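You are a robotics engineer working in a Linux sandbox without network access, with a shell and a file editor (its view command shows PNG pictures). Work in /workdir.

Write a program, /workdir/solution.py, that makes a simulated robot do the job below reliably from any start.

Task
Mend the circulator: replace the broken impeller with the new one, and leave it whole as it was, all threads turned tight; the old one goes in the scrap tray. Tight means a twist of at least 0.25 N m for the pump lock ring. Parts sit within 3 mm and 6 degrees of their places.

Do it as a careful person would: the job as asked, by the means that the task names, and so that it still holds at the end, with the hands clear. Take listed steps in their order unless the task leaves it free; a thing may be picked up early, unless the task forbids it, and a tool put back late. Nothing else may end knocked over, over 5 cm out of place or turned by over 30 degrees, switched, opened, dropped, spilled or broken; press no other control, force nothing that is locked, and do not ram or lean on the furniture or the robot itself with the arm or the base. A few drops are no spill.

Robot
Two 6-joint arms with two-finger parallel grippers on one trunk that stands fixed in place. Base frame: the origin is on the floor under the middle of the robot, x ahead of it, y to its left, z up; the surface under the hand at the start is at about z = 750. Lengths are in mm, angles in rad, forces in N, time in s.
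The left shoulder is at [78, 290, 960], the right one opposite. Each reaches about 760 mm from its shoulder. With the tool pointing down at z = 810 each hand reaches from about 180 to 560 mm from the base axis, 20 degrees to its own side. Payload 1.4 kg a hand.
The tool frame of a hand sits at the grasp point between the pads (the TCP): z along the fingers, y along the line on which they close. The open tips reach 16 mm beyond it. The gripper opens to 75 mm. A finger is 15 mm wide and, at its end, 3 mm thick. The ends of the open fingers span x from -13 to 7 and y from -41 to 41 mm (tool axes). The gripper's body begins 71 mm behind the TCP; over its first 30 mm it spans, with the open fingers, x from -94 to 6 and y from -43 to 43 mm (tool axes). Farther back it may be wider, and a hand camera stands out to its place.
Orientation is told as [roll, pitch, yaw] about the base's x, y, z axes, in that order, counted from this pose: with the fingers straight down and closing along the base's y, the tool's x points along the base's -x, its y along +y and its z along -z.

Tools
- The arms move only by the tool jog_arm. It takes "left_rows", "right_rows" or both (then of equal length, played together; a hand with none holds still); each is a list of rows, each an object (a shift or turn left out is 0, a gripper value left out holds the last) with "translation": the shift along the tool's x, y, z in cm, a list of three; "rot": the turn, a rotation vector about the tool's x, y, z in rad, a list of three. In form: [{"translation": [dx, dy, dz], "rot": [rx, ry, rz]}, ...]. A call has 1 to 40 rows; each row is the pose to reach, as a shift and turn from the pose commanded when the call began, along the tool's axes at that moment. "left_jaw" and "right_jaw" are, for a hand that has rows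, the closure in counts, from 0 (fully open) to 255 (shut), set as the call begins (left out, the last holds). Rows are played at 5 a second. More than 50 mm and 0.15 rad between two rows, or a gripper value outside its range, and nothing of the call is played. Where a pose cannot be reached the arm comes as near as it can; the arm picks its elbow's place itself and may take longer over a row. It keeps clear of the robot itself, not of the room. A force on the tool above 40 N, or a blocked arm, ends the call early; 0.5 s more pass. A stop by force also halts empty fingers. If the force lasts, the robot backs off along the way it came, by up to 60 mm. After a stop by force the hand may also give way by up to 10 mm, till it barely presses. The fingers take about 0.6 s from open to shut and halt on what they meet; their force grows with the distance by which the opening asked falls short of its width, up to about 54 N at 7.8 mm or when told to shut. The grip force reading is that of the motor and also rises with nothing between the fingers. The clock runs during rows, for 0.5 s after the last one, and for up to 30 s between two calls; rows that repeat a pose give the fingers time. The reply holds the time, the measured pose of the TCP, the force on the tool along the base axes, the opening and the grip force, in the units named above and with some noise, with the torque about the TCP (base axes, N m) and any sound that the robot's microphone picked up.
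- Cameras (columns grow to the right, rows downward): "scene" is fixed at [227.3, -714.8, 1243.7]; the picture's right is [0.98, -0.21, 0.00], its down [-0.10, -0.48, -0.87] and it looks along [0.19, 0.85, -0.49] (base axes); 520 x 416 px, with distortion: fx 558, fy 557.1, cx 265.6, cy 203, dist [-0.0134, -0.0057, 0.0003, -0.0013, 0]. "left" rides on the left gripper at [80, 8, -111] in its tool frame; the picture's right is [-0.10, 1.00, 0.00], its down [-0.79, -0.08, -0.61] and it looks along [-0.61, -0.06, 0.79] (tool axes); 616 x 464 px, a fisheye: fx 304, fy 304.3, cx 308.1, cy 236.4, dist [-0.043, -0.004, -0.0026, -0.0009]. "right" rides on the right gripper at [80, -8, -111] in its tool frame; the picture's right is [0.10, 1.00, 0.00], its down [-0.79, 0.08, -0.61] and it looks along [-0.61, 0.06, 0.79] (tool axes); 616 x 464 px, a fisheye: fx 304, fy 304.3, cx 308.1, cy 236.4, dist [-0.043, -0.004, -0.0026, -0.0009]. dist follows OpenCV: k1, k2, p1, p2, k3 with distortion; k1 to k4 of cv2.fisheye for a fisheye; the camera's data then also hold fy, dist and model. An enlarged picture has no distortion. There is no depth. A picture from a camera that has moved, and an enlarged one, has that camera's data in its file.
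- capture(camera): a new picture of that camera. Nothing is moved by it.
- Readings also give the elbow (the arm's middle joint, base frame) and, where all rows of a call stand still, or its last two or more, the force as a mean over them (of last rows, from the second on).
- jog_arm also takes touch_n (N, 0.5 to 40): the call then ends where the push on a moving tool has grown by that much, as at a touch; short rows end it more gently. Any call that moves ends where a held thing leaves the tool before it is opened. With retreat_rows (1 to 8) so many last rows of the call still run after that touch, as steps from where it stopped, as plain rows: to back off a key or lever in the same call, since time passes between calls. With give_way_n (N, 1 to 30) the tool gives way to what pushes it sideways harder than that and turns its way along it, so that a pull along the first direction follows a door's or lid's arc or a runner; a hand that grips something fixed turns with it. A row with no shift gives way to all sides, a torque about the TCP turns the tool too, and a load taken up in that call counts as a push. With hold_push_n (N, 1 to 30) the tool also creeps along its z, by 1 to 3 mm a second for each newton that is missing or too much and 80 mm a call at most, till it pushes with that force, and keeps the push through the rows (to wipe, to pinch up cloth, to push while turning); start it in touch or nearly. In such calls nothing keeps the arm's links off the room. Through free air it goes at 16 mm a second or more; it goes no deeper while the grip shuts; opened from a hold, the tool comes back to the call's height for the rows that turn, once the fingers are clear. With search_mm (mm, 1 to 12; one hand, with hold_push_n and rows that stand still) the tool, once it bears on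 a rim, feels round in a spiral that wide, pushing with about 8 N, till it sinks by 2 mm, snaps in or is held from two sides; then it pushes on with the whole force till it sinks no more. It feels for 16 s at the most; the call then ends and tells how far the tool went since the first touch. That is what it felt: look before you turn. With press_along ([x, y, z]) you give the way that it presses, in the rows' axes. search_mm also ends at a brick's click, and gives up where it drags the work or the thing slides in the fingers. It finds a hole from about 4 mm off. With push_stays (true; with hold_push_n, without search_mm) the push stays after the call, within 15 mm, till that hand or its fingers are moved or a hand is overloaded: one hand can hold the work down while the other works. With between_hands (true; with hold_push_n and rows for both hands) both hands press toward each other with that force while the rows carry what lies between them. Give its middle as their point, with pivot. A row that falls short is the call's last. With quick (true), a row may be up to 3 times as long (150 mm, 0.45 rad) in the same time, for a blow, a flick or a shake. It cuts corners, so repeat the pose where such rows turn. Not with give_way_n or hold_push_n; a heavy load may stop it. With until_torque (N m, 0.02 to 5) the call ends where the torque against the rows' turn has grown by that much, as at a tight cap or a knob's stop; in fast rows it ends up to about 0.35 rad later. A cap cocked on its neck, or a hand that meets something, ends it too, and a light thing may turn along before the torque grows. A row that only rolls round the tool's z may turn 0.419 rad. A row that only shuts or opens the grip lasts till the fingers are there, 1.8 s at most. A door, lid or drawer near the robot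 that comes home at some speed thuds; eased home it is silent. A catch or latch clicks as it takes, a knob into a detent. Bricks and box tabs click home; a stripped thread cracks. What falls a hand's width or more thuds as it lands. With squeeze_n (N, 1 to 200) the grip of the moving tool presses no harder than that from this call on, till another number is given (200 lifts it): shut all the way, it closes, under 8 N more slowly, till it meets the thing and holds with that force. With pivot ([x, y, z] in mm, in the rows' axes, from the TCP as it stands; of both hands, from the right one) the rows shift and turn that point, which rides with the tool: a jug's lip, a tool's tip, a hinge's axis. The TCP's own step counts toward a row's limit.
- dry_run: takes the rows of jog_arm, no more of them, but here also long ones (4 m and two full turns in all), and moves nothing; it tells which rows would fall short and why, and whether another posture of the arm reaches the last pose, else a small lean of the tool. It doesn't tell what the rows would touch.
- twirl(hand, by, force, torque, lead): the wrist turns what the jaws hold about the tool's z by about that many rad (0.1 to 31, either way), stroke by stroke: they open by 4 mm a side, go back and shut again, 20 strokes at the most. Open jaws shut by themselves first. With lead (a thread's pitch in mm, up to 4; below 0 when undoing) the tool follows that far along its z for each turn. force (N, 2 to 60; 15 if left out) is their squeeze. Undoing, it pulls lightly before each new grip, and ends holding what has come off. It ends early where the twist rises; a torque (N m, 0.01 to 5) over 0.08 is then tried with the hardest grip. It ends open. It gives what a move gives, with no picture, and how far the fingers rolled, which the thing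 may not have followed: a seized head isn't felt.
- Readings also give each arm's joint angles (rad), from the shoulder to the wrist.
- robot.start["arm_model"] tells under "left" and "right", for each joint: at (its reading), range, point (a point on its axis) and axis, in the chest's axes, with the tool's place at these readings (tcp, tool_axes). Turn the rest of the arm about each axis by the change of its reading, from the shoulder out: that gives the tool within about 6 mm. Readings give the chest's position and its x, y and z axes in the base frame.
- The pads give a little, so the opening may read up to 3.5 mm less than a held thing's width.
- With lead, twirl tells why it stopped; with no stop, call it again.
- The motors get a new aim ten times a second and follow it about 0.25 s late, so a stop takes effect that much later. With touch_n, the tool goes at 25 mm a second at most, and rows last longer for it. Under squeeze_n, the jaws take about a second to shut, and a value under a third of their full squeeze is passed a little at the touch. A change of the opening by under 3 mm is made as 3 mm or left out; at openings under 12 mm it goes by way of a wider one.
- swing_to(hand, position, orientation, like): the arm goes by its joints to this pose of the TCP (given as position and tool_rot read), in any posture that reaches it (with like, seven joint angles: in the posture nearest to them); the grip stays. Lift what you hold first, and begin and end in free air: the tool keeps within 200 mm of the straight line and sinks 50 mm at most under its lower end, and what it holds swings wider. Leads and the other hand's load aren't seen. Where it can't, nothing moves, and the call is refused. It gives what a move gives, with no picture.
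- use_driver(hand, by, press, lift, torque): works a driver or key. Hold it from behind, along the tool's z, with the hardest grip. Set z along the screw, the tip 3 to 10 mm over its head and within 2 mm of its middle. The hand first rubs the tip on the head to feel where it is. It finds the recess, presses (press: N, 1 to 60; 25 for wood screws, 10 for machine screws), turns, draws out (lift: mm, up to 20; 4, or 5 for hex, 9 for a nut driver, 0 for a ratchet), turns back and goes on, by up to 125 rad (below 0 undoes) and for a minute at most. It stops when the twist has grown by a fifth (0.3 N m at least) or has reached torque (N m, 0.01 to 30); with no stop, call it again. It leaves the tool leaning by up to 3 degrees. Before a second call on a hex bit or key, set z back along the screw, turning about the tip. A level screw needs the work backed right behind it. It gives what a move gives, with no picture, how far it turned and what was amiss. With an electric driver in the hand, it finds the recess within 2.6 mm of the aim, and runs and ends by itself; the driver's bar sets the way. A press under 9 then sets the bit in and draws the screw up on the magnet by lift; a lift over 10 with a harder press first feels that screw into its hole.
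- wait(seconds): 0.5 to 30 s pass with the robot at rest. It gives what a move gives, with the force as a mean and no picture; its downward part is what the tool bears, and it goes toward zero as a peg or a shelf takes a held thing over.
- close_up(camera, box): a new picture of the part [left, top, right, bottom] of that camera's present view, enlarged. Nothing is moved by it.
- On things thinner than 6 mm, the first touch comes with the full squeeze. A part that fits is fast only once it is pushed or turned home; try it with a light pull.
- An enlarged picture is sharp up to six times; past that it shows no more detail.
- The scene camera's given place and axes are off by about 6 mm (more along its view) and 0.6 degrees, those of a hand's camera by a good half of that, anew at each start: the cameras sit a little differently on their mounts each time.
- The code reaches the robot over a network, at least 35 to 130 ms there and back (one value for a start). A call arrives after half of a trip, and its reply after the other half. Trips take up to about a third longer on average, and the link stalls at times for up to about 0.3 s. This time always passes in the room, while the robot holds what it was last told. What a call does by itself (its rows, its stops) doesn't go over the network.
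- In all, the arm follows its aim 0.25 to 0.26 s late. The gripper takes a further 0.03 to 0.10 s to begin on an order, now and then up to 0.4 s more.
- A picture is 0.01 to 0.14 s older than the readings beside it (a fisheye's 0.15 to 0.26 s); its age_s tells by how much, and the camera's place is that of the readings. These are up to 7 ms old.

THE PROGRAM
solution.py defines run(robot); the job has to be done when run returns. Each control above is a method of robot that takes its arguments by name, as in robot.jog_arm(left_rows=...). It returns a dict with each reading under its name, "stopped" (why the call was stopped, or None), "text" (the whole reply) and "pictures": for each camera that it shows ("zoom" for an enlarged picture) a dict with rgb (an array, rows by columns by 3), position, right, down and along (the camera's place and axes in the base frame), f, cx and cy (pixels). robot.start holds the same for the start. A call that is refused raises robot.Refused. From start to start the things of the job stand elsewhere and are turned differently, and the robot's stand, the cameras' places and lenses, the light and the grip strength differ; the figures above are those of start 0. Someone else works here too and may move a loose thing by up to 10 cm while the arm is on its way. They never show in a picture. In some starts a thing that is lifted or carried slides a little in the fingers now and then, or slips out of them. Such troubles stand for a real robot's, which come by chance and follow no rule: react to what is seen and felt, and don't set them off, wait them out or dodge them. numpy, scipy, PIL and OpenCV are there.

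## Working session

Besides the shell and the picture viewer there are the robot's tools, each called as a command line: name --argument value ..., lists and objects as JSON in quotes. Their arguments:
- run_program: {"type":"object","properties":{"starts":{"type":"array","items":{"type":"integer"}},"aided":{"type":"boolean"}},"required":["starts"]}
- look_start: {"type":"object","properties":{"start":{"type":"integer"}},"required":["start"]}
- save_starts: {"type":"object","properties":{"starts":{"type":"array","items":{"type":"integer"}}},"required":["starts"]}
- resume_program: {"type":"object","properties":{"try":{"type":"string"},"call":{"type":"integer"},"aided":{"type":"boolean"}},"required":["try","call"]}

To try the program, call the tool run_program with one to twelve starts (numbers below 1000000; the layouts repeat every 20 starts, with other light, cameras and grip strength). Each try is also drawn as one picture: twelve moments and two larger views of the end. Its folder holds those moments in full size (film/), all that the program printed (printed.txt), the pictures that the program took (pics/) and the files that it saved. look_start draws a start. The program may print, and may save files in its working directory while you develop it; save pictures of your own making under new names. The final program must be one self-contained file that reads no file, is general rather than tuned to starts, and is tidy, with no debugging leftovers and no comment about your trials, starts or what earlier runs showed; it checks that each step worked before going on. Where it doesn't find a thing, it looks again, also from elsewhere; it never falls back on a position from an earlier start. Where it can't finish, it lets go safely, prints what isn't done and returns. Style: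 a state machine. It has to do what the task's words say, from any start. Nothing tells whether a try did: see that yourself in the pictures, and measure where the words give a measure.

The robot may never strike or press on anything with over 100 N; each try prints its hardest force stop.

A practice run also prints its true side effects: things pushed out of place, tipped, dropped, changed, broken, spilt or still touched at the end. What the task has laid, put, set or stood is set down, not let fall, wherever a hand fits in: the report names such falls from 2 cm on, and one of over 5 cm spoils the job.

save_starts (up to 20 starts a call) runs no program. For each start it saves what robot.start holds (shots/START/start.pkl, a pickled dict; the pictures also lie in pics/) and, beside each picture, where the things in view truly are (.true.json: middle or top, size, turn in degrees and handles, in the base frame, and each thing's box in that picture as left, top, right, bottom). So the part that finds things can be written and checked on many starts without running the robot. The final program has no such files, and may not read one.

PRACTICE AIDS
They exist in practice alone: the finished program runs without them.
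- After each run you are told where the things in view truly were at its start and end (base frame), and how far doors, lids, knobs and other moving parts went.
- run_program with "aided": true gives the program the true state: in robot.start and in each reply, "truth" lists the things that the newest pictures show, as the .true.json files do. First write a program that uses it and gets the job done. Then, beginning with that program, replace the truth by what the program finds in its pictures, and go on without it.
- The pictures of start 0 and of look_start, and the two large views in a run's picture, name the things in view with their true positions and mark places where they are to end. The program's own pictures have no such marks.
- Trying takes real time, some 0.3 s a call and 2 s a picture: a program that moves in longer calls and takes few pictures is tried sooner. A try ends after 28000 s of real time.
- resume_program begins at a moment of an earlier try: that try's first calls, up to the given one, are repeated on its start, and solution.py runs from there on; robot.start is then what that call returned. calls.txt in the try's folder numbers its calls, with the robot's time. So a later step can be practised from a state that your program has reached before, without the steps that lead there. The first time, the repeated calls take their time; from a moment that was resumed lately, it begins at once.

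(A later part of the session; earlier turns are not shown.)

```bash
cd /workdir; cat dev/p4*.py dev/p5*.py dev/p6*.py
```

```text
# ---------------------------------------------------------------- the things

PITCH = 2.5 / (2 * np.pi)
PAD = np.array([-1.0, 0.0, 10.0])


def label_lines(half_width, near, far, height):
    long_sides = [segment((-half_width, y, height), (half_width, y, height), (0, side, 0), LIGHT)
                  for y, side in ((near, -1), (far, 1))]
    ends = [segment((side * half_width, near, height), (side * half_width, far, height), (side, 0, 0), LIGHT, 0.7)
            for side in (-1, 1)]
    return Lines(np.vstack(long_sides + ends))


def finger_lines(gap):
    """The outline of the fingers as the hand's camera sees it, in the tool's frame."""
    edges = [((5, 0, 15.7), (-5.7, 0, 15.85), (0, 0, 1), 0.7), ((-5.7, 0, 15.85), (-18.6, 0, 1.7), (-1, 0, 1), 1),
             ((5, 0.4, 15.55), (5, 2, 15.55), (0, 0, 1), 0.3), ((6, 2.16, 14), (6, 7.2, -13.7), (0, 1, 0), 1.5),
             ((6, 7.2, -13.7), (6, 24.7, -54.5), (0, 1, 0), 3)]
    inner = np.array([0, gap / 2, 0])
    return [Lines(np.vstack([segment((start + inner) * flip, (end + inner) * flip, outward * flip, DARK, spacing)
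                             for start, end, outward, spacing in edges
                             for flip in (np.ones(3), np.array([1, -1, 1]))]))]


def gripper_solids(gap):
    normals = np.array([(0, -1, 0), (1, 0, 0), (0, 0, 1), (-0.738, 0, 0.675), (0, 1, 0.32), (0, 0, -1)])
    offsets = np.array([0.6 - gap / 2, 8, 17, 16, gap / 2 + 8.6, 75])
    return [Wedge(normals, offsets), Wedge(normals * [1, -1, 1], offsets), Box((-100, -75, -250), (12, 75, -55))]


def standing(position, axis=UP):
    return frame(position, aligning(UP, axis))


@dataclass(eq=False)
class Thing:
    """Its solids stand on the plane z = 0 of its pose, which is None until it has been seen.

    The beacon is a patch by which to spot it: its colour, its place on the thing and its radius.
    """
    name: str
    solids: list
    size: tuple
    beacon: tuple
    pose: np.ndarray = None

    def corners(self):
        return apply(self.pose, np.mgrid[-0.5:1, -0.5:1, 0:2].reshape(3, -1).T * self.size)


@dataclass(eq=False)
class Part(Thing):
    """A round part of the pump.

    seat and entry are its foot's heights over the table when it is home and when it first meets the pump;
    hold is the height over its foot at which the pads take it, width the gap that they then read.
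    """
    seat: float = 0.0
    entry: float = 0.0
    hold: float = 0.0
    width: float = 0.0
    opening: float = 0.0
    squeeze: float = 0.0

    def grasp(self, lean):
        """Its pose in the frame of a tool that holds it with this lean."""
        return frame(PAD) @ inverse(frame(self.hold * UP, tool_axes(0, lean)))


def make_pump():
    solids = [Box((-75, -55, 2.5), (75, 55, 12.1), DARK, 1, (1.2, 0.3)), label_lines(40.2, -51.6, -37.4, 12.1),
              Box((-26, -34.1, 12), (14.1, -24, 34), RED, 1.6), Box((-26, 24, 12), (14.1, 34.1, 34), RED, 1.6),
              Box((-55.2, -27, 12), (-29.3, 27, 45.8), YELLOW, 3.8), Box((-32, -25, 12), (22, 25, 36)),
              Box((20, -20, 56), (66, -2, 72)), Tube(0, 17, 36, 58), Tube(0, 25.5, 57, 62),
              Tube(21.5, 25.5, 57, 80), Tube(21.5, 26.45, 70, 77.3, DARK)]
    return Thing('pump', solids, (150, 110, 84), (YELLOW, (-42, 0, 38), 18))


def make_tray():
    return Thing('scrap tray', [Box((-69, -54, 0), (69, 54, 28), RED, 3, (2.5, 1.2))], (140, 110, 28), (RED, (0, 0, 16), 55))


def make_ring():
    solids = [Tube(27, 30, 0, 15.2, BLUE), Tube(20, 28, 13.1, 16.4, BLUE, (-1,))]
    return Part('lock ring', solids, (60, 60, 16.4), (BLUE, (0, 0, 12), 35),
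                seat=70.5, entry=83, hold=11.5, width=58.4, opening=75, squeeze=200)


def make_cover():
    solids = [Tube(10, 21, 0, 6), Tube(10, 25.9, 5.9, 8.9, ANY), Tube(10, 13.6, 8, 34),
              Tube(9.9, 12, 0, 34, LIGHT, (-1,), True)]
    return Part('cover', solids, (52, 52, 34), (DARK, (0, 0, 20), 22),
                seat=74, entry=80, hold=22, width=26, opening=50, squeeze=35)


def make_impeller(name, beacon):
    solids = [Tube(0, 19.5, 0.8, 2.5, ANY, creases=True), Tube(0, 7, 2.5, 26.8), Tube(0, 7, 26.75, 26.8, ANY),
              Tube(0, 5.8, 26.8, 28), Tube(0, 5.8, 28, 28.05, ANY)]
    return Part(name, solids, (39, 39, 28), (beacon, (0, 0, 6), 18),
                seat=64.4, entry=84, hold=21, width=12.8, opening=26, squeeze=35)
# ---------------------------------------------------------------- the hands

WRIST = np.array([-44.0, 0.0, -166.5])
FULL_OPENING = 75.0


class Trouble(Exception):
    """A step did not go as it should."""


class Hand:
    """An arm with its gripper and camera. Its poses are true ones: the readings with their error taken out."""

    def __init__(self, robot, side):
        self.robot, self.side, self.reply = robot, side, robot.start
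        self.offset, self.twist = np.zeros(3), np.eye(3)
        self.lens = View(robot.start['pictures'][side])
        self.mount = self.given_mount = inverse(self.reading) @ self.lens.pose
        self.held = self.grasp = None
        self.anchored = self.calibrated = False
        chest = frame(robot.start['chest position'], np.transpose(robot.start['chest axes']))
        joints = apply(chest, robot.start['arm_model'][side]['point'])
        self.base = np.r_[joints[0, :2], joints[1, 2]]
        self.rest = self.posture(250, 330, 980, 0, 0.1)

    def posture(self, x, y, z, yaw, lean):
        """A pose given for the left hand, mirrored for the right one."""
        side = np.sign(self.base[1])
        return frame((x, side * y, z), tool_axes(side * yaw, lean))

    def sense(self, name):
        return self.reply[f'{self.side}_{name}']

    @property
    def reading(self):
        return frame(self.sense('position'), Rotation.from_euler('xyz', self.sense('tool_rot')).as_matrix() @ TOOL_DOWN)

    @property
    def pose(self):
        return self.corrected(self.reading)

    @property
    def gap(self):
        return self.sense('finger_gap')

    def holds(self):
        return abs(self.gap - self.held.width) < 4

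    def corrected(self, reading):
        return frame(self.offset) @ turned(reading, self.twist, apply(reading, WRIST))

    def uncorrected(self, pose):
        return frame(-self.offset) @ turned(pose, self.twist.T, apply(pose, WRIST))

    def learn(self, view, camera):
        """Takes camera as the true pose from which the view was taken."""
        reading, pose = view.pose @ inverse(self.given_mount), rigid(camera @ inverse(self.mount))
        self.twist = pose[:3, :3] @ reading[:3, :3].T
        self.offset = apply(pose, WRIST) - apply(reading, WRIST)
        self.anchored = True

    def camera(self, view):
        return self.corrected(view.pose @ inverse(self.given_mount)) @ self.mount

    def leeway(self, pose):
        """How far (rad) the joints are from their nearest stop with the tool at this pose."""
        reading = self.uncorrected(pose)
        wrist = apply(reading, WRIST) - self.base
        outward = unit(wrist * [1, 1, 0])
        pitch = np.arctan2(reading[:3, 2] @ outward, -reading[2, 2])
        out, up = norm(wrist[:2]) - 20 - 74 * np.sin(pitch), wrist[2] + 74 * np.cos(pitch)
        span = np.hypot(out, up)
        cosine = (span ** 2 + 252.2 ** 2 - 264 ** 2) / (2 * span * 252.2)
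        if abs(cosine) >= 1:
            return -1.0
        flex = np.pi / 2 - 0.24 + np.arctan2(up, out) - np.arccos(cosine) - pitch
        roll = angle_between(-reading[:3, 0], outward * np.cos(pitch) + UP * np.sin(pitch))
        return min(1.536 - abs(flex), 2.06 - roll, np.arccos(cosine) - 0.1)

    def jog(self, poses, gap=None, **options):
        """Plays the poses as rows and tells whether they were stopped early."""
        steps = [inverse(self.reading) @ self.uncorrected(pose) for pose in poses]
        options[self.side + '_rows'] = [
            {'translation': (step[:3, 3] / 10).tolist(), 'rot': rotvec(step[:3, :3]).tolist()} for step in steps]
        if gap is not None:
            options[self.side + '_jaw'] = int(round(255 * (1 - min(gap / FULL_OPENING, 1))))
        self.reply = self.robot.jog_arm(**options)
        dev_call(self, poses[-1], options)  # dev
        return bool(self.reply['stopped'])

    def play(self, poses, **options):
        poses = poses + poses[-1:]
        return any(self.jog(poses[row:row + 40], **options) for row in range(0, len(poses), 40))

    def move(self, *targets, stride=25.0, **options):
        """Goes along straight lines through the targets; tells whether it was stopped early."""
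        poses = [self.pose]
        for target in targets:
            start = poses[-1]
            shift, turn = target[:3, 3] - start[:3, 3], rotvec(target[:3, :3] @ start[:3, :3].T)
            count = int(max(norm(shift) / stride, norm(turn) / 0.13)) + 1
            poses += [frame(start[:3, 3] + share * shift, rotation(share * turn) @ start[:3, :3])
                      for share in np.arange(1, count + 1) / count]
        return self.play(poses[1:], **options)

    def settle(self, target, tolerance=0.7, tries=4):
        """Moves again and again until the arm's lag is made good."""
        for _ in range(tries):
            miss = inverse(self.pose) @ target
            if norm(miss[:3, 3]) < tolerance and norm(rotvec(miss[:3, :3])) < 0.015 * tolerance:
                break
            self.move(target)

    def set_gap(self, gap, squeeze=200):
        self.jog([self.pose] * 3, gap, squeeze_n=squeeze)

    def picture(self, points=None):
        """The camera's whole view, or the part of it around these points enlarged."""
        if points is None:
            reply = self.robot.capture(camera=self.side)
            dev_truth(reply)  # dev
            return View(reply['pictures'][self.side])
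        pixels = self.lens.project(apply(inverse(self.pose @ self.mount), points))
        half = np.clip(np.ptp(pixels, axis=0).max() / 2 + 12, 52, 170)
        middle = np.clip((pixels.min(0) + pixels.max(0)) / 2, half, self.lens.size - half)
        box = [int(edge) for edge in (*(middle - half), *(middle + half))]
        reply = self.robot.close_up(camera=self.side, box=box)
        dev_truth(reply)  # dev
        return View(reply['pictures']['zoom'])

    def calibrate(self, view):
        """Finds how the camera sits on the gripper from the outline of the open fingers."""
        lines = finger_lines(self.gap)
        guesses = [frame((0, 0, depth)) @ inverse(self.given_mount) for depth in range(-12, 13, 3)]
        _, guess = max((view.shifted(lines, guess, (), 14) for guess in guesses), key=first)
        fit = view.fit(lines, guess, (), (5, 0.002), 4)
        if fit.share > 0.7:
            self.mount, self.calibrated = inverse(fit.pose), True
        dev('calibrate', self.side, fit.share, (self.given_mount @ fit.pose)[:3, 3])  # dev
# ---------------------------------------------------------------- what is known of the bench

class Bench:
    """Keeps track of the things on the table, by the hands' pictures. The pump anchors all poses."""

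    def __init__(self):
        self.pump, self.tray = make_pump(), make_tray()
        self.ring, self.cover = make_ring(), make_cover()
        self.old = make_impeller('old impeller', YELLOW)
        self.new = make_impeller('new impeller', LIGHT)
        self.things = [self.pump, self.tray, self.ring, self.cover, self.old, self.new]
        self.fitted = [self.old, self.cover, self.ring]
        self.tight = True
        self.bare = np.zeros(GRID.shape[:2], bool)

    def seat(self, part, height=0.0):
        return frame(self.pump.pose[:3, 3] + (part.seat + height) * UP)

    def astray(self, part):
        """How far the part is from its seat: sideways, upward and in tilt."""
        miss = part.pose[:3, 3] - self.seat(part)[:3, 3]
        return norm(miss[:2]), miss[2], angle_between(part.pose[:3, 2], UP)

    def in_order(self):
        """Whether all that is on the pump belongs there, and sits as it should."""
        for part, proper in zip(self.fitted, (self.new, self.cover, self.ring)):
            aside, above, tilt = self.astray(part)
            if part is not proper or aside > 2.5 or tilt > 0.07 or above > 2 + THREAD * (part is self.ring):
                return False
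        return True

    def wanted(self):
        """The part that goes on the pump next, if one does."""
        return (self.new, self.cover, self.ring, None)[len(self.fitted)] if self.in_order() else None

    def scrapped(self):
        if self.old.pose is None or self.tray.pose is None:
            return False
        return (np.abs(apply(inverse(self.tray.pose), self.old.pose[:3, 3])) < (62, 47, 30)).all()

    def undone(self):
        faults = [f'the {part.name} is not fitted' for part in (self.new, self.cover, self.ring) if part not in self.fitted]
        faults += ['the lock ring is not tight'] * (not self.tight)
        faults += ['the old impeller is not in the scrap tray'] * (not self.scrapped())
        return ', '.join(faults) or 'the work is not inspected'

    def tray_floor(self):
        return frame(apply(self.tray.pose, 4 * UP))

    def top(self):
        return TABLE + max([self.pump.size[2]] + [part.seat + part.size[2] for part in self.fitted])

    def on_pump(self, part, pump):
        """Where a fitted part is if the pump has this pose."""
        return raised(pump, part.seat) if part.pose is None else pump @ inverse(self.pump.pose) @ part.pose

    def screens(self, hand, view, thing=None, pose=None):
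        """What may hide a thing at this pose: solids with their poses, all in the camera's frame."""
        to_camera = inverse(hand.camera(view))
        groups = [(gripper_solids(hand.gap), inverse(hand.mount))]
        for other in self.things:
            if other is thing or other is self.tray:
                continue
            if other is hand.held:
                groups.append((other.solids, inverse(hand.mount) @ hand.grasp))
            elif other in self.fitted and thing is self.pump:
                groups.append((other.solids, pose @ self.on_pump(other, np.eye(4))))
            elif other.pose is not None:
                groups.append((other.solids, to_camera @ other.pose))
        return groups

    def match(self, hand, view, thing, guesses, reach, slack):
        """The best fit of a thing near the guesses, which are poses in the camera's frame."""
        dev_view(self, hand, view, thing, guesses)  # dev
        def screens(pose):
            return self.screens(hand, view, thing, pose)

        def refined(pose):
            fit = view.fit(thing.solids, pose, screens(pose), slack)
            if 0.4 < fit.share < 0.85:
                fit = view.fit(thing.solids, fit.pose, screens(fit.pose), slack)
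            return fit.share * min(fit.count / 40, 1) * self.plausible(hand, view, thing, fit), fit

        ranked = sorted((view.shifted(thing.solids, guess, screens(guess), reach) for guess in guesses), key=first)
        merit, fit = max((refined(pose) for _, pose in ranked[-5:]), key=first, default=(0, None))
        dev_fit(view, thing, fit)  # dev
        return fit if merit > 0.6 else None

    def plausible(self, hand, view, thing, fit):
        """Whether the thing can be where the fit has it, unlike its likenesses on the leaflet."""
        pose = hand.camera(view) @ fit.pose
        if thing is hand.held or thing in self.fitted:
            return True
        if any(norm((other.pose - pose)[:3, 3]) < 15 for other in (self.old, self.new)
               if isinstance(thing, Part) and other is not thing and other.pose is not None):
            return False
        doubt = 1 if hand.anchored else 2
        return (abs(pose[2, 3] - TABLE - 4) < 20 * doubt and angle_between(pose[:3, 2], UP) < 0.13 * doubt
                and (thing is self.pump or pose[0, 3] < self.pump.pose[0, 3] + 170))

    def note(self, hand, view, thing, fit):
        pose = hand.camera(view) @ fit.pose
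        if thing is self.pump:
            self.anchor(hand, view, pose)
        elif thing is self.tray:
            thing.pose = pose
        else:
            thing.pose = standing(pose[:3, 3], pose[:3, 2])
            if thing is hand.held:
                hand.grasp = hand.mount @ fit.pose

    def anchor(self, hand, view, seen):
        """Corrects the hand's readings by where the pump is seen, unless it is the pump that has moved."""
        camera, pump = hand.camera(view), self.pump
        level = turned(seen, aligning(seen[:3, 2], UP), apply(camera @ inverse(hand.mount), WRIST))
        level[2, 3] = TABLE
        if pump.pose is None or hand.anchored and (norm((level - pump.pose)[:3, 3]) > 20
                                                   or angle_between(level[:3, 0], pump.pose[:3, 0]) > 0.12):
            dev('pump placed', level[:3, 3], np.degrees(rotvec(level[:3, :3])))  # dev
            for part in self.fitted:
                pose = self.on_pump(part, level)
                part.pose = standing(pose[:3, 3], pose[:3, 2])
            pump.pose = level
        hand.learn(view, pump.pose @ inverse(seen) @ camera)

    def track(self, hand, view, thing):
        """Looks for a thing where it is expected; tells whether it is there."""
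        for reach in (5, 20):
            if thing is hand.held:
                guesses = [inverse(hand.mount) @ hand.grasp @ frame(reach * slide * UP, rotation([0, reach * swing, 0]))
                           for slide in (-0.6, 0, 0.6) for swing in (-0.012, 0, 0.012)]
                slack = (3, 3, 3, 0.001, 0.03, 0.001)
            else:
                guesses, slack = [inverse(hand.camera(view)) @ thing.pose], (reach, 0.06)
            fit = self.match(hand, view, thing, guesses, reach, slack)
            if fit:
                self.note(hand, view, thing, fit)
                return True
        return False

    def spot(self, hand, view, thing):
        """Looks for a thing all over the table; tells whether it was found."""
        camera = hand.camera(view)
        colour, patch, radius = thing.beacon
        tones, shown = view.from_above(camera, TABLE + patch[2])
        tone = tones[..., colour]
        blobs = cv2.GaussianBlur(tone, (0, 0), 0.5 * radius / CELL) - cv2.GaussianBlur(tone, (0, 0), radius / CELL)
        peaks = shown & (blobs == cv2.dilate(blobs, np.ones((9, 9))))
        places = GRID[peaks][np.argsort(-blobs[peaks])] + (TABLE + patch[2]) * UP
        if isinstance(thing, Part):
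            places, yaws = places[:25], [0.0]
        else:
            places, yaws = places[:5], np.arange(0, 2 * np.pi, np.pi / 14)
        guesses = [inverse(camera) @ frame(place, rotation(yaw * UP)) @ frame(-np.array(patch))
                   for place in places for yaw in yaws]
        fit = self.match(hand, view, thing, guesses, 14, (10, 0.05) if hand.anchored else (30, 0.1))
        if fit:
            self.note(hand, view, thing, fit)
        return bool(fit)

    def find(self, hand, view, thing):
        return self.track(hand, view, thing) or thing is not hand.held and self.spot(hand, view, thing)

    def map_table(self, hand, view):
        """Notes which cells of the grid show nothing but the table's top."""
        camera = hand.camera(view)
        tones, shown = view.from_above(camera, TABLE)
        points = apply(inverse(camera), GRID.reshape(-1, 3) + TABLE * UP)
        seen = shown & ~hidden(points, self.screens(hand, view)).reshape(shown.shape)
        seen = cv2.erode(seen.astype(np.uint8), np.ones((5, 5))) > 0
        if seen.sum() < 200:
            return
        light = tones[..., LIGHT]
        table = np.median(tones[seen & (light >= np.percentile(light[seen], 70))], axis=0)
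        change = tones - table
        smooth = np.hypot(*np.gradient(light)) < 0.3
        plain = smooth & (change[..., LIGHT] > -3.5) & (np.abs(change[..., [BLUE, RED]]).max(-1) < 0.6)
        self.bare = np.where(seen, plain, self.bare)

    def room(self, part):
        """For each cell, how far the bare table reaches around it, leaving out the part itself."""
        _, labels = cv2.connectedComponents(self.bare.astype(np.uint8), connectivity=4)
        beside_pump = self.bare & (norm(GRID[..., :2] - self.pump.pose[:2, 3]) < 130)
        room = CELL * cv2.distanceTransform(np.pad(np.isin(labels, labels[beside_pump]), 1).astype(np.uint8),
                                            cv2.DIST_L2, 5)[1:-1, 1:-1]
        for other in (self.ring, self.cover, self.old, self.new):
            if other is not part and other.pose is not None:
                room = np.minimum(room, norm(GRID[..., :2] - other.pose[:2, 3]) - other.size[0] / 2)
        return room

    def has_room(self, part, place):
        return self.room(part).flat[norm(GRID[..., :2] - place[:2, 3]).argmin()] >= part.opening / 2 + 8
```

```bash
cd /workdir; cat dev/p7*.py dev/p8*.py
```

```text
# ---------------------------------------------------------------- how to hold and where to put

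LEANS = (0.1, 0.2, 0.3, 0.4, 0.5)
YAWS = np.linspace(-1.3, 1.3, 27)
HULL = np.array([(x, y, -71) for x in (-94, -45, 6) for y in (-43, 0, 43)]
                + [(x, y, -90) for x in (55, 105) for y in (-25, 25)])
EASY = 0.3


def tool_for(place, yaw, grasp):
    """The tool's pose at which a part with this pose in the tool's frame stands at a place."""
    axes = aligning(tool_axes(yaw) @ grasp[:3, 2], UP) @ tool_axes(yaw)
    return place @ frame(-axes @ grasp[:3, 3], axes)


class Planner:
    """Chooses hands, postures and parking places."""

    def __init__(self, bench, hands):
        self.bench, self.hands = bench, hands

    def aloft(self, pose):
        """The pose raised to where the hand and its load pass over everything."""
        return raised(pose, max(0, self.bench.top() + 50 - pose[2, 3]))

    def ease(self, hand, place, grasp):
        """For each yaw, the margin to the joints' stops (rad), the pump and the resting hand (dm)."""
        margins = []
        for yaw in YAWS:
            pose = tool_for(place, yaw, grasp)
            hull = apply(pose, HULL) - self.bench.pump.pose[:3, 3]
            to_pump = np.maximum(norm(hull[:, :2]) - 70, hull[:, 2] - 110).min()
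            to_hand = min(norm((pose - other.rest)[:2, 3]) for other in self.hands if other is not hand) - 150
            margins.append(min(hand.leeway(pose), hand.leeway(self.aloft(pose)), to_pump / 100, to_hand / 100, EASY))
        return np.array(margins)

    def yaw(self, hand, place, grasp):
        return YAWS[np.argmax(self.ease(hand, place, grasp) - 0.1 * np.abs(YAWS))]

    def sweep(self, hand, place, grasp):
        """The ends of the widest turn that the hand can make about a place."""
        margins = self.ease(hand, place, grasp)
        free = margins >= min(0.15, margins.max() - 0.05)
        runs = np.cumsum(~free)
        turn = YAWS[free & (runs == np.bincount(runs[free]).argmax())]
        return turn[0], turn[-1]

    def grip(self, part, places, preferred):
        """The hand and the lean that suit all the places best."""
        def merit(option):
            hand, lean = option
            grasp = part.grasp(lean)
            margin = min(self.ease(hand, place, grasp).max() for place in places)
            turn = np.ptp(self.sweep(hand, self.bench.seat(part), grasp)) if part is self.bench.ring else 0
            return margin + 0.1 * turn - 0.2 * abs(lean - 0.2) + 0.04 * (hand is preferred)

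        return max(((hand, lean) for hand in self.hands for lean in LEANS), key=merit)

    def parking(self, hand):
        """A bare place on the near side of the table for what the hand holds."""
        room = self.bench.room(hand.held)[::4, ::4]
        places = GRID[::4, ::4] + TABLE * UP
        away = places - self.bench.pump.pose[:3, 3]
        merits = np.minimum(room, 65) / 100 - norm(away) / 1500
        merits[(room < hand.held.opening / 2 + 8) | (away[..., 0] > 40)] = -np.inf
        cells = [cell for cell in np.argsort(-merits, axis=None)[:80] if np.isfinite(merits.flat[cell])]
        options = [(self.ease(hand, place, hand.grasp).max(), merits.flat[cell], place)
                   for cell in cells for place in [frame(places.reshape(-1, 3)[cell])]]
        options = [(2 * margin + merit, place) for margin, merit, place in options if margin > 0.08]
        if not options:
            raise Trouble(f'there is no room to park the {hand.held.name}')
        return max(options, key=first)[1]
# ---------------------------------------------------------------- the job

LOOKOUTS = ((300, 140, 1000, 0, 0.35), (260, 240, 960, 0.3, 0.3), (330, 50, 960, -0.3, 0.3), (210, 120, 960, 0, 0.1))
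THREAD = 7.6
TIGHT = 0.55
State = Enum('State', 'SURVEY CHOOSE UNSCREW TAKE PARK SCRAP FIT SCREW_DOWN TIGHTEN INSPECT RECOVER DONE')


class Job:
    """A state machine. Each state's method does one step, checks it and returns the next state."""

    def __init__(self, robot):
        self.robot, self.bench = robot, Bench()
        self.hands = [Hand(robot, 'left'), Hand(robot, 'right')]
        self.planner = Planner(self.bench, self.hands)
        self.hand, self.part, self.lean = self.hands[0], None, LEANS[1]

    def run(self, state=State.SURVEY):
        visits = Counter()
        while state is not State.DONE:
            dev_state(self, state)  # dev
            visits[state] += 1
            if visits[state] > PATIENCE.get(state, 16):
                return self.give_up(f'{state.name} was tried too often')
            try:
                state = getattr(self, state.name.lower())()
            except (Trouble, self.robot.Refused) as trouble:
                print(f'{state.name}: {trouble}')
                dev('TROUBLE', trouble)  # dev
                state = State.RECOVER
        print('The circulator has its new impeller and is tight; the old one is in the scrap tray.')

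    # ---- states

    def survey(self):
        bench = self.bench
        for hand in reversed(self.hands):
            self.employ(hand)
            for view in self.lookouts():
                if not hand.calibrated:
                    hand.calibrate(view)
                if hand.calibrated and bench.spot(hand, view, bench.pump):
                    break
            else:
                raise Trouble(f'the {hand.side} camera does not show the pump and the fingers')
            for thing in (bench.tray, bench.new):
                if thing.pose is None:
                    bench.spot(hand, view, thing)
            bench.map_table(hand, hand.lens)
            bench.map_table(hand, view)
        return State.CHOOSE

    def choose(self):
        bench, held = self.bench, self.hand.held
        if held:
            return State.SCRAP if held is bench.old else State.FIT if held is bench.wanted() else State.PARK
        if not bench.in_order():
            self.part = bench.fitted[-1]
            return State.UNSCREW if self.part is bench.ring else State.TAKE
        self.part = bench.wanted() if bench.scrapped() else bench.old
        if self.part:
            return State.TAKE
        return State.INSPECT if bench.tight else State.SCREW_DOWN

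    def unscrew(self):
        bench, ring = self.bench, self.bench.ring
        bench.tight = False
        self.visit(ring, [bench.seat(ring)])
        low, high = self.planner.sweep(self.hand, bench.seat(ring), ring.grasp(self.lean))
        self.come_down(ring, low)
        for _ in range(int(30 / (high - low))):
            height = bench.astray(ring)[1]
            self.grip(ring)
            self.turn(high - low)
            if height + (high - low) * PITCH > THREAD + 0.3 and self.lift():
                return State.CHOOSE
            self.swing_back(low)
        raise Trouble('the lock ring does not come off')

    def take(self):
        bench, part = self.bench, self.part
        if part not in bench.fitted:
            self.locate(part)
        if part is bench.old:
            self.locate(bench.tray)
        yaw = self.visit(part, [part.pose, bench.tray.pose if part is bench.old else bench.seat(part)])
        self.come_down(part, yaw)
        self.grip(part)
        if not self.lift():
            self.release()
            raise Trouble(f'the {part.name} is stuck')
        return State.CHOOSE

    def park(self):
        bench, hand = self.bench, self.hand
        for _ in range(4):
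            place = self.planner.parking(hand)
            yaw = self.planner.yaw(hand, place, hand.grasp)
            self.travel(tool_for(place, yaw, hand.grasp))
            bench.map_table(hand, hand.picture())
            if bench.has_room(hand.held, place):
                self.set_down(place, yaw)
                return State.CHOOSE
        raise Trouble(f'no place is free for the {hand.held.name}')

    def scrap(self):
        bench, hand = self.bench, self.hand
        self.locate(bench.tray)
        yaw = self.planner.yaw(hand, bench.tray_floor(), hand.grasp)
        self.hover(bench.tray, lambda: tool_for(bench.tray_floor(), yaw, hand.grasp))
        self.set_down(bench.tray_floor(), yaw)
        return State.CHOOSE

    def fit(self):
        bench, hand, part = self.bench, self.hand, self.hand.held
        if part is bench.ring:
            low, yaw = self.planner.sweep(hand, bench.seat(part), hand.grasp)
        else:
            yaw = self.planner.yaw(hand, bench.seat(part), hand.grasp)
        rest = THREAD if part is bench.ring else 0

        def aim(height=part.entry - part.seat):
            return tool_for(bench.seat(part, height), yaw, hand.grasp)

        self.hover(part, aim)
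        self.line_up(part, aim)
        self.lower(aim(rest))
        self.look(part)
        if bench.astray(part)[1] > rest + 1.5:
            hand.jog([hand.pose] * 2, hold_push_n=12, search_mm=3)
            self.look(part)
        if bench.astray(part)[1] > rest + 1.5:
            raise Trouble(f'the {part.name} does not go home')
        if part is bench.ring:
            self.turn(low - yaw, sink=6, until_torque=0.3)
        bench.fitted.append(part)
        self.release()
        self.withdraw(part)
        return State.CHOOSE

    def screw_down(self):
        bench, ring = self.bench, self.bench.ring
        self.visit(ring, [bench.seat(ring)])
        low, high = self.planner.sweep(self.hand, bench.seat(ring), ring.grasp(self.lean))
        self.come_down(ring, high)
        for _ in range(int(30 / (high - low))):
            near_seat = bench.astray(ring)[1] < (high - low) * PITCH + 0.6
            self.grip(ring)
            if self.turn(low - high, 0.06 if near_seat else 0.14, 3, until_torque=0.3):
                self.swing_back((low + high) / 2)
                return State.TIGHTEN
            self.swing_back(high)
        raise Trouble('the lock ring does not screw down')

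    def tighten(self):
        bench, hand, ring = self.bench, self.hand, self.bench.ring
        if bench.astray(ring)[1] > 1.2:
            print('The lock ring binds above its seat.')
            return State.UNSCREW
        self.grip(ring)
        twists = [0.0]
        while twists[-1] < TIGHT and len(twists) < 20 and sum(twist > 0.35 for twist in twists) < 5:
            self.turn(-0.04, 0.02)
            twists.append(hand.sense('torque')[2])
        bench.tight = twists[-1] > 0.4
        dev('twists', twists)  # dev
        self.release()
        self.withdraw(ring)
        return State.CHOOSE

    def inspect(self):
        bench = self.bench
        self.look(bench.ring)
        self.look(bench.cover)
        bench.tight = abs(bench.astray(bench.ring)[1]) < 1.2
        self.locate(bench.old)
        self.visit(bench.old, [bench.old.pose])
        self.look(bench.tray)
        if not (bench.in_order() and bench.tight and bench.scrapped()):
            return State.CHOOSE
        self.employ(None)
        return State.DONE

    def recover(self):
        hand = self.hand
        if hand.held and (hand.held in self.bench.fitted or not hand.holds()):
            self.release()
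        if hand.anchored:
            hand.move(self.planner.aloft(hand.pose), stride=10)
        return State.CHOOSE if all(hand.anchored for hand in self.hands) else State.SURVEY

    def give_up(self, reason):
        print(f'Not finished, because {reason}: {self.bench.undone()}.')
        try:
            if self.hand.held:
                self.park()
            self.employ(None)
        except (Trouble, self.robot.Refused) as trouble:
            print(f'The hands are not clear: {trouble}.')

    # ---- finding

    def lookouts(self):
        """The hand's whole views from one lookout after the other."""
        for lookout in LOOKOUTS:
            self.travel(self.hand.posture(*lookout))
            yield self.hand.picture()

    def locate(self, thing):
        """Searches the table with either hand for a thing whose place is not known."""
        bench = self.bench
        if thing.pose is not None:
            return
        for hand in [self.hand] + [hand for hand in self.hands if hand is not self.hand and not self.hand.held]:
            self.employ(hand)
            for view in self.lookouts():
                bench.find(hand, view, bench.pump)
                if bench.spot(hand, view, thing):
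                    return
        raise Trouble(f'the {thing.name} is not to be found')

    def look(self, thing):
        """Takes a close look at a thing, and at the pump if that is near it."""
        bench, hand = self.bench, self.hand
        if hand.held:
            hand.held.pose = hand.pose @ hand.grasp
        things = [bench.pump, thing] if norm((thing.pose - bench.pump.pose)[:2, 3]) < 90 else [thing]
        things = [each for each in things if each is not hand.held]
        view = hand.picture(np.vstack([each.corners() for each in things]))
        missed = [each for each in things if not bench.track(hand, view, each)]
        if missed:
            view = hand.picture()
            missed = [each for each in missed if not bench.find(hand, view, each)]
        if thing is hand.held:
            thing.pose = hand.pose @ hand.grasp
            bench.track(hand, hand.picture(thing.corners()), thing)
        dev('look', thing.name, 'from pump', (thing.pose - bench.pump.pose)[:3, 3], 'tilt', np.degrees(thing.pose[:2, 2]), 'in tool', (inverse(hand.pose) @ thing.pose)[:3, 3], 'error', hand.offset, np.degrees(rotvec(hand.twist))); dev_show()  # dev
        if missed:
            if missed[0] not in (bench.pump, *bench.fitted):
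                missed[0].pose = None
            raise Trouble(f'the {missed[0].name} is not where it was')

    # ---- moving

    def employ(self, hand):
        """Sends the hand at work to rest, unless it is the one asked for."""
        if hand is not self.hand:
            self.travel(self.hand.rest)
            self.hand = hand or self.hand

    def move(self, *targets, **options):
        if self.hand.move(*targets, **options):
            raise Trouble(f'the {self.hand.side} hand was stopped: {self.hand.reply["stopped"]}')
        if self.hand.held and not self.hand.holds():
            raise Trouble(f'the {self.hand.held.name} has slipped')
        if norm((targets[-1] - self.hand.pose)[:3, 3]) > 25:
            raise Trouble(f'the {self.hand.side} hand falls short')

    def travel(self, target):
        """Rises and crosses the table, to end above the target."""
        self.move(self.planner.aloft(self.hand.pose), self.planner.aloft(target))

    def hover(self, thing, aim):
        """Goes above aim(), until a look at the thing bears that place out."""
        for _ in range(3):
            self.travel(aim())
            self.look(thing)
            if norm((aim() - self.hand.pose)[:2, 3]) < 15:
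                return
        raise Trouble(f'the hand does not get above the {thing.name}')

    def visit(self, part, places):
        """Brings the hand that suits these places above the part and returns its yaw."""
        hand, self.lean = self.planner.grip(part, places, self.hand)
        self.employ(hand)
        yaw = self.planner.yaw(hand, part.pose, part.grasp(self.lean))
        dev('plan', hand.side, self.lean, yaw)  # dev
        if abs(hand.gap - part.opening) > 3:
            hand.set_gap(part.opening)
        self.hover(part, lambda: self.hold(part, yaw))
        return yaw

    def hold(self, part, yaw):
        return tool_for(part.pose, yaw, part.grasp(self.lean))

    def descend(self, part, aim, heights):
        """Sinks to these heights over aim(), with a look at the part from each."""
        for height in heights:
            self.move(raised(aim(), height + 4), stride=15)
            self.move(raised(aim(), height))
            self.look(part)
            if norm((aim() - self.hand.pose)[:2, 3]) > 12:
                raise Trouble(f'the {part.name} has moved')

    def come_down(self, part, yaw):
        """Brings the open fingers around the part."""
        self.travel(self.hold(part, yaw))
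        self.descend(part, lambda: self.hold(part, yaw), (34, 16))
        self.straddle(self.hold(part, yaw))

    def straddle(self, target):
        for height in (8, 3.5, 0.5):
            self.move(raised(target, height))
        self.hand.settle(target, 2.2)

    def line_up(self, part, aim):
        """Brings the held part to just above aim(), true to within a part of a millimetre."""
        self.descend(part, aim, (18, 9))
        for height in np.linspace(6, 2, 5):
            self.move(raised(aim(), height))
            if height < 5 and norm((aim() - self.hand.pose)[:2, 3]) < 0.6:
                self.look(part)
                if norm((aim() - self.hand.pose)[:2, 3]) < 0.8:
                    break

    def lower(self, target):
        """Sinks straight down until the load bears, at the target's height or near it."""
        hand = self.hand
        for _ in range(4):
            before = hand.pose
            hand.move(raised(before, min(target[2, 3] - before[2, 3], 0) - 10), stride=3, touch_n=4)
            if before[2, 3] - hand.pose[2, 3] < 1.5:
                break

    def set_down(self, place, yaw):
        hand, part = self.hand, self.hand.held
        self.move(raised(tool_for(place, yaw, hand.grasp), 20), stride=15)
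        self.lower(tool_for(place, yaw, hand.grasp))
        if (hand.pose @ hand.grasp)[2, 3] > place[2, 3] + 12:
            raise Trouble(f'something lies under the {part.name}')
        self.release()
        self.withdraw(part)

    def withdraw(self, part):
        self.move(raised(self.hand.pose, 30), self.planner.aloft(raised(self.hand.pose, 30)), stride=12)
        self.look(part)

    # ---- holding

    def grip(self, part):
        hand = self.hand
        hand.set_gap(0, part.squeeze)
        hand.held, hand.grasp = part, part.grasp(self.lean)
        if not hand.holds():
            self.release()
            raise Trouble(f'the fingers have missed the {part.name}')

    def release(self):
        hand, part = self.hand, self.hand.held
        part.pose = standing((hand.pose @ hand.grasp)[:3, 3])
        hand.set_gap(part.opening)
        hand.held = None

    def lift(self):
        """Draws the held part straight up; tells whether it has come."""
        bench, hand, part = self.bench, self.hand, self.hand.held
        if part in bench.fitted:
            start = hand.pose
            if hand.move(raised(start, 24), stride=3, touch_n=12) and hand.holds():
                hand.move(start)
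                return False
            bench.fitted.remove(part)
        self.move(self.planner.aloft(raised(hand.pose, 10)), stride=12)
        return True

    def turn(self, angle, step=0.14, sink=0.0, **options):
        """Turns the hand about the pump's axis, following the thread; tells whether it was stopped."""
        start, count = raised(self.hand.pose, -sink), int(abs(angle) / step) + 1
        return self.hand.play([raised(turned(start, rotation(part * UP), self.bench.pump.pose[:3, 3]), part * PITCH)
                               for part in angle * np.arange(1, count + 1) / count], **options)

    def swing_back(self, yaw):
        """Lets go of the ring and brings the open fingers around it at this yaw."""
        ring = self.bench.ring
        self.release()
        self.move(raised(self.hand.pose, 26), raised(self.hold(ring, yaw), 24), stride=13)
        self.descend(ring, lambda: self.hold(ring, yaw), (14,))
        self.straddle(self.hold(ring, yaw))


PATIENCE = {State.CHOOSE: 60, State.SURVEY: 3}


def run(robot):
    Job(robot).run()
```

```bash
cd /workdir; cat dev/build.py dev/resume.py dev/lib.py; cat /tmp/t12.py /tmp/t14.py
```

```text
import sys,glob,re
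# usage: build.py [final] [extra files]
final='final' in sys.argv
files=sorted(glob.glob('/workdir/dev/p[1-9]_*.py'))
if not final: files=['/workdir/dev/p0_dev.py']+files+[a for a in sys.argv[1:] if a.endswith('.py')]
text='\n\n\n'.join(open(f).read().strip('\n') for f in files)+'\n'
if final: text=''.join(l for l in text.splitlines(True) if not l.rstrip().endswith('# dev'))
open('/workdir/solution.py','w').write(text)
compile(text,'solution.py','exec');print(len(text.splitlines()),'lines')
# usage: resume.py run_dir call [STATE] [extra.py]
import sys,pickle,base64,subprocess,zlib
run,call=sys.argv[1],int(sys.argv[2])
recs=[]
with open(run+'/states.pkl','rb') as f:
    while True:
        try: recs.append(pickle.load(f))
        except EOFError: break
d=[r for r in recs if r['calls']==call][-1]
rest=sys.argv[3:]
if rest and not rest[0].endswith('.py'): d['state']=rest.pop(0)
open('/tmp/x_resume.py','w').write('''BLOB=%r
def resumed(robot):
    import base64,zlib
    d=pickle.loads(zlib.decompress(base64.b64decode(BLOB)))
    job=Job.__new__(Job);job.robot,job.bench=robot,Bench();job.hands=[Hand.__new__(Hand),Hand.__new__(Hand)]
    job.planner=Planner(job.bench,job.hands);named=dev_load(d,job.bench,job.hands)
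    for h in job.hands: h.robot=robot;h.reply=robot.capture(camera=h.side);h.lens=View(h.reply['pictures'][h.side])
    r=robot.wait(seconds=.5)
    for h in job.hands: h.reply=r
    DEV['calls']=d['calls']+3
    job.hand=job.hands[d['hand']=='right'];job.part=named.get(d['part']);job.lean=d['lean']
    job.bench.bare=np.unpackbits(d['bare'])[:job.bench.bare.size].reshape(job.bench.bare.shape)>0
    return job,State[d['state']]
def run(robot):
    job,state=resumed(robot);job.run(state)
'''%base64.b64encode(zlib.compress(pickle.dumps(d))))
subprocess.run(['python3','/workdir/dev/build.py','/tmp/x_resume.py']+rest);print(d['state'],d['part'])
import sys,os,glob
_here='/workdir/dev/'
def parts(upto=9):
    return [f for f in sorted(glob.glob(_here+'p[0-9]_*.py')) if int(os.path.basename(f)[1])<=upto]
for _f in parts(int(os.environ.get('UPTO',9))): exec(compile(open(_f).read(),_f,'exec'))
exec(open(_here+'util.py').read())
exec(open('/workdir/dev/lib.py').read())
import time
DEV['save']=False; DEV['log']=open('/dev/null','w')
for name in sys.argv[2:]:
  for run in sorted(glob.glob('/workdir/runs/%s_*'%sys.argv[1])):
    recs=[r for r in records(run+'/looks.pkl') if r['thing']==name and r['hands'][0]['held']]
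    seen=set();grasp=nominal=recs[0]['hands'][0]['grasp'] if recs else None
    for rec in recs:
        if rec['calls'] in seen or len(seen)>=9: continue
        seen.add(rec['calls'])
        b,h,v,th=replay(run,rec);h.grasp=grasp;shares=[];om=b.match
        def m(*a):
            f=om(*a); shares.append(f.share if f else 0); return f
        b.match=m;t=time.time();b.track(h,v,th);grasp=h.grasp;d=inverse(nominal)@grasp
        print(name,run[-7:],rec['calls'],'h %.0f'%((h.pose@h.grasp)[2,3]-750),np.array(shares),d[:3,3],np.degrees(rotvec(d[:3,:3])),'%.1fs'%(time.time()-t))
exec(open('/workdir/dev/lib.py').read())
DEV['save']=False; DEV['log']=open('/dev/null','w')
from scipy.optimize import least_squares
def model(z0=5.9,z1=8.9,ri=9.9,ro=12.4,zt=34,R=25.9):
    return [Tube(10,21,0,6),Tube(10,R,z0,z1,ANY,creases=True),Tube(10,13.6,8,32),Tube(ri,ro,32,zt),Tube(ri,ro,zt-.05,zt,ANY,(1,-1))]
views=[]
for run in sorted(glob.glob('/workdir/runs/018_*')):
    seen=set()
    for rec in records(run+'/looks.pkl'):
        if rec['thing']=='cover' and not rec['spot'] and rec['calls'] not in seen:
            seen.add(rec['calls']);b,h,v,th=replay(run,rec)
            if v.focal[0]<900: continue
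            g=inverse(h.mount)@h.grasp if h.held else inverse(h.camera(v))@th.pose
            scr=b.screens(h,v,th,g);s=model()
            f=max((v.fit(s,v.shifted(s,frame(unit(g[:3,3])*d)@g,scr,8)[1],scr,(5,.06)) for d in (-5,0,5)),key=lambda f:f.share)
            views.append((run[-7:]+' %d'%rec['calls'],v,f,h.camera(v)));v.debug=f.debug
print([round(float(f.share),2) for _,_,f,_ in views])
data=[]
for name,v,f,cam in views:
    rows,now,normals,miss,matched,weight=f.debug
    if f.share<.7: continue
    k=matched&(weight>0);rows=rows[k]
    lab=np.where(rows[:,2]<7,0,np.where(rows[:,2]<12,1,np.where(norm(rows[:,:2])<11,2,3)))
    data.append((v,f.pose,cam,unit(rows[:,:3]*[1,1,0]),lab,(now+miss[:,None]*normals)[k],normals[k]))
def res(x):
    z0,z1,ri,ro=x[:4];out=[]
    R=np.array([25.9,25.9,ri,ro]);Z=np.array([z0,z1,34,34])
    for i,(v,p,cam,rad,lab,tg,n) in enumerate(data):
        d=x[4+5*i:9+5*i];q=p@frame(d[:3],rotation([d[3],d[4],0]))
        out.append(((v.project(apply(q,rad*R[lab,None]+Z[lab,None]*UP))-tg)*n).sum(1))
    return np.concatenate(out)
sol=least_squares(res,np.r_[5.9,8.9,9.9,12.4,np.zeros(5*len(data))],loss='soft_l1',f_scale=.4,x_scale=np.r_[np.ones(4),np.tile([1,1,1,.02,.02],len(data))],max_nfev=15)
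print(sol.x[:4],np.abs(sol.fun).mean())
sheet([overlay(v,2,20,470,n) for n,v,_,_ in views[::max(1,len(views)//12)][:12]],4)
```

```bash
cd /workdir; cat dev/util.py; ls runs/018_start5 | head -30; grep -n "==\|TROUBLE" runs/018_start5/log.txt | head -80
```

```text
import json,cv2,numpy as np,pickle,glob
def load(path):
    d=json.load(open(path[:-4]+'.json'))
    d={k:(np.array(v,float) if isinstance(v,list) else v) for k,v in d.items()}
    d['rgb']=cv2.imread(path)[...,::-1].copy()
    return d
def truths(i):
    T={}
    for cam in ['scene','left','right']:
        for t in json.load(open(f'/workdir/shots/{i}/pics/000_{cam}.true.json'))['things']: T[t['name']]=t
    return T
def start(i): return pickle.load(open(f'/workdir/shots/{i}/start.pkl','rb'))
def overlay(v,scale=2,crop=None,size=None,text=''):
    rows,now,normals,miss,matched,weight=v.debug
    im=cv2.resize(v.rgb.astype(np.uint8),None,fx=scale,fy=scale,interpolation=cv2.INTER_CUBIC)
    for p,k in zip(now,matched): cv2.circle(im,tuple(int(round(x)) for x in (p+.5)*scale-.5),1,(0,255,0) if k else (255,0,255),-1)
    if crop:
        c=((now.min(0)+now.max(0))/2*scale).astype(int);h=int(np.ptp(now,axis=0).max()*scale/2+crop)
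        im=cv2.getRectSubPix(im,(2*h,2*h),(float(c[0]),float(c[1])))
    if size: im=cv2.resize(im,(size,size),interpolation=cv2.INTER_AREA)
    cv2.putText(im,text,(3,16),0,.55,(255,0,0),2)
    return im
def sheet(ims,cols,out='/tmp/m.png'):
    ims=list(ims)
    while len(ims)%cols: ims.append(np.zeros_like(ims[0]))
    cv2.imwrite(out,np.vstack([np.hstack(ims[i:i+cols]) for i in range(0,len(ims),cols)])[...,::-1])
np.set_printoptions(precision=2,suppress=True,linewidth=200)
def records(path):
    out=[]
    with open(path,'rb') as f:
        while True:
            try: out.append(pickle.load(f))
            except EOFError: return out
def picture_of(run,call):
    calls=[int(l.split()[0]) for l in open(run+'/calls.txt') if l.split()[-1] in ('capture','close_up')]
    files=[f for f in sorted(glob.glob(run+'/pics/*.png'),key=lambda f:int(f.split('/')[-1].split('_')[0])) if '/000_' not in f]
    return files[calls.index(call)-len(calls)]
def replay(run,rec):
    b=Bench();h=Hand.__new__(Hand);named=dev_load(rec,b,[h])
    f=picture_of(run,rec['calls'])
    return b,h,View(load(f)),named[rec['thing']]
calls.txt
film
film.png
fit_001.jpg
fit_004.jpg
fit_005.jpg
fit_008.jpg
fit_010.jpg
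fit_012.jpg
fit_014.jpg
fit_016.jpg
fit_018.jpg
fit_020.jpg
fit_022.jpg
fit_024.jpg
fit_026.jpg
fit_028.jpg
fit_030.jpg
fit_032.jpg
fit_034.jpg
fit_035.jpg
fit_037.jpg
fit_039.jpg
fit_041.jpg
fit_042.jpg
fit_045.jpg
fit_047.jpg
fit_049.jpg
fit_051.jpg
fit_052.jpg
1:== SURVEY None call 0 t0
13:== CHOOSE None call 6 t20
14:== UNSCREW lock ring call 6 t20
178:== CHOOSE lock ring call 125 t226
179:== PARK lock ring call 125 t226
189:== CHOOSE lock ring call 133 t241
190:== TAKE cover call 133 t241
217:== CHOOSE cover call 149 t262
218:== PARK cover call 149 t262
228:== CHOOSE cover call 157 t277
229:== TAKE old impeller call 157 t277
264:== CHOOSE old impeller call 176 t304
265:== SCRAP old impeller call 176 t304
278:== CHOOSE old impeller call 184 t318
279:== TAKE new impeller call 184 t318
308:== CHOOSE new impeller call 202 t342
309:== FIT new impeller call 202 t342
356:   TROUBLE the new impeller does not go home
357:== RECOVER new impeller call 229 t378
359:== CHOOSE new impeller call 230 t380
360:== FIT new impeller call 230 t380
393:   TROUBLE the new impeller does not go home
394:== RECOVER new impeller call 252 t400
396:== CHOOSE new impeller call 253 t402
397:== FIT new impeller call 253 t402
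436:   TROUBLE the new impeller does not go home
437:== RECOVER new impeller call 277 t422
439:== CHOOSE new impeller call 278 t424
440:== FIT new impeller call 278 t424
474:   TROUBLE the new impeller does not go home
475:== RECOVER new impeller call 300 t452
477:== CHOOSE new impeller call 301 t454
478:== FIT new impeller call 301 t454
516:   TROUBLE the new impeller does not go home
517:== RECOVER new impeller call 325 t474
519:== CHOOSE new impeller call 326 t476
520:== FIT new impeller call 326 t476
559:   TROUBLE the new impeller does not go home
560:== RECOVER new impeller call 350 t495
562:== CHOOSE new impeller call 351 t497
563:== FIT new impeller call 351 t497
599:   TROUBLE the new impeller does not go home
600:== RECOVER new impeller call 373 t525
602:== CHOOSE new impeller call 374 t528
603:== FIT new impeller call 374 t528
646:   TROUBLE the new impeller does not go home
647:== RECOVER new impeller call 400 t565
649:== CHOOSE new impeller call 401 t568
650:== FIT new impeller call 401 t568
689:   TROUBLE the new impeller does not go home
690:== RECOVER new impeller call 425 t597
692:== CHOOSE new impeller call 426 t599
693:== FIT new impeller call 426 t599
728:   TROUBLE the new impeller does not go home
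729:== RECOVER new impeller call 448 t626
731:== CHOOSE new impeller call 449 t628
732:== FIT new impeller call 449 t628
770:   TROUBLE the new impeller does not go home
771:== RECOVER new impeller call 473 t654
773:== CHOOSE new impeller call 474 t656
774:== FIT new impeller call 474 t656
811:   TROUBLE the new impeller does not go home
812:== RECOVER new impeller call 498 t675
814:== CHOOSE new impeller call 499 t677
815:== FIT new impeller call 499 t677
850:   TROUBLE the new impeller does not go home
851:== RECOVER new impeller call 521 t696
853:== CHOOSE new impeller call 522 t698
854:== FIT new impeller call 522 t698
901:   TROUBLE the new impeller is not where it was
902:== RECOVER new impeller call 548 t726
904:== CHOOSE new impeller call 549 t729
905:== TAKE new impeller call 549 t729
928:   TROUBLE the new impeller is not where it was
929:== RECOVER new impeller call 555 t734
931:== CHOOSE new impeller call 556 t738
932:== TAKE new impeller call 556 t738
946:   TROUBLE the new impeller is not where it was
947:== RECOVER new impeller call 559 t740
949:== CHOOSE new impeller call 560 t743
```

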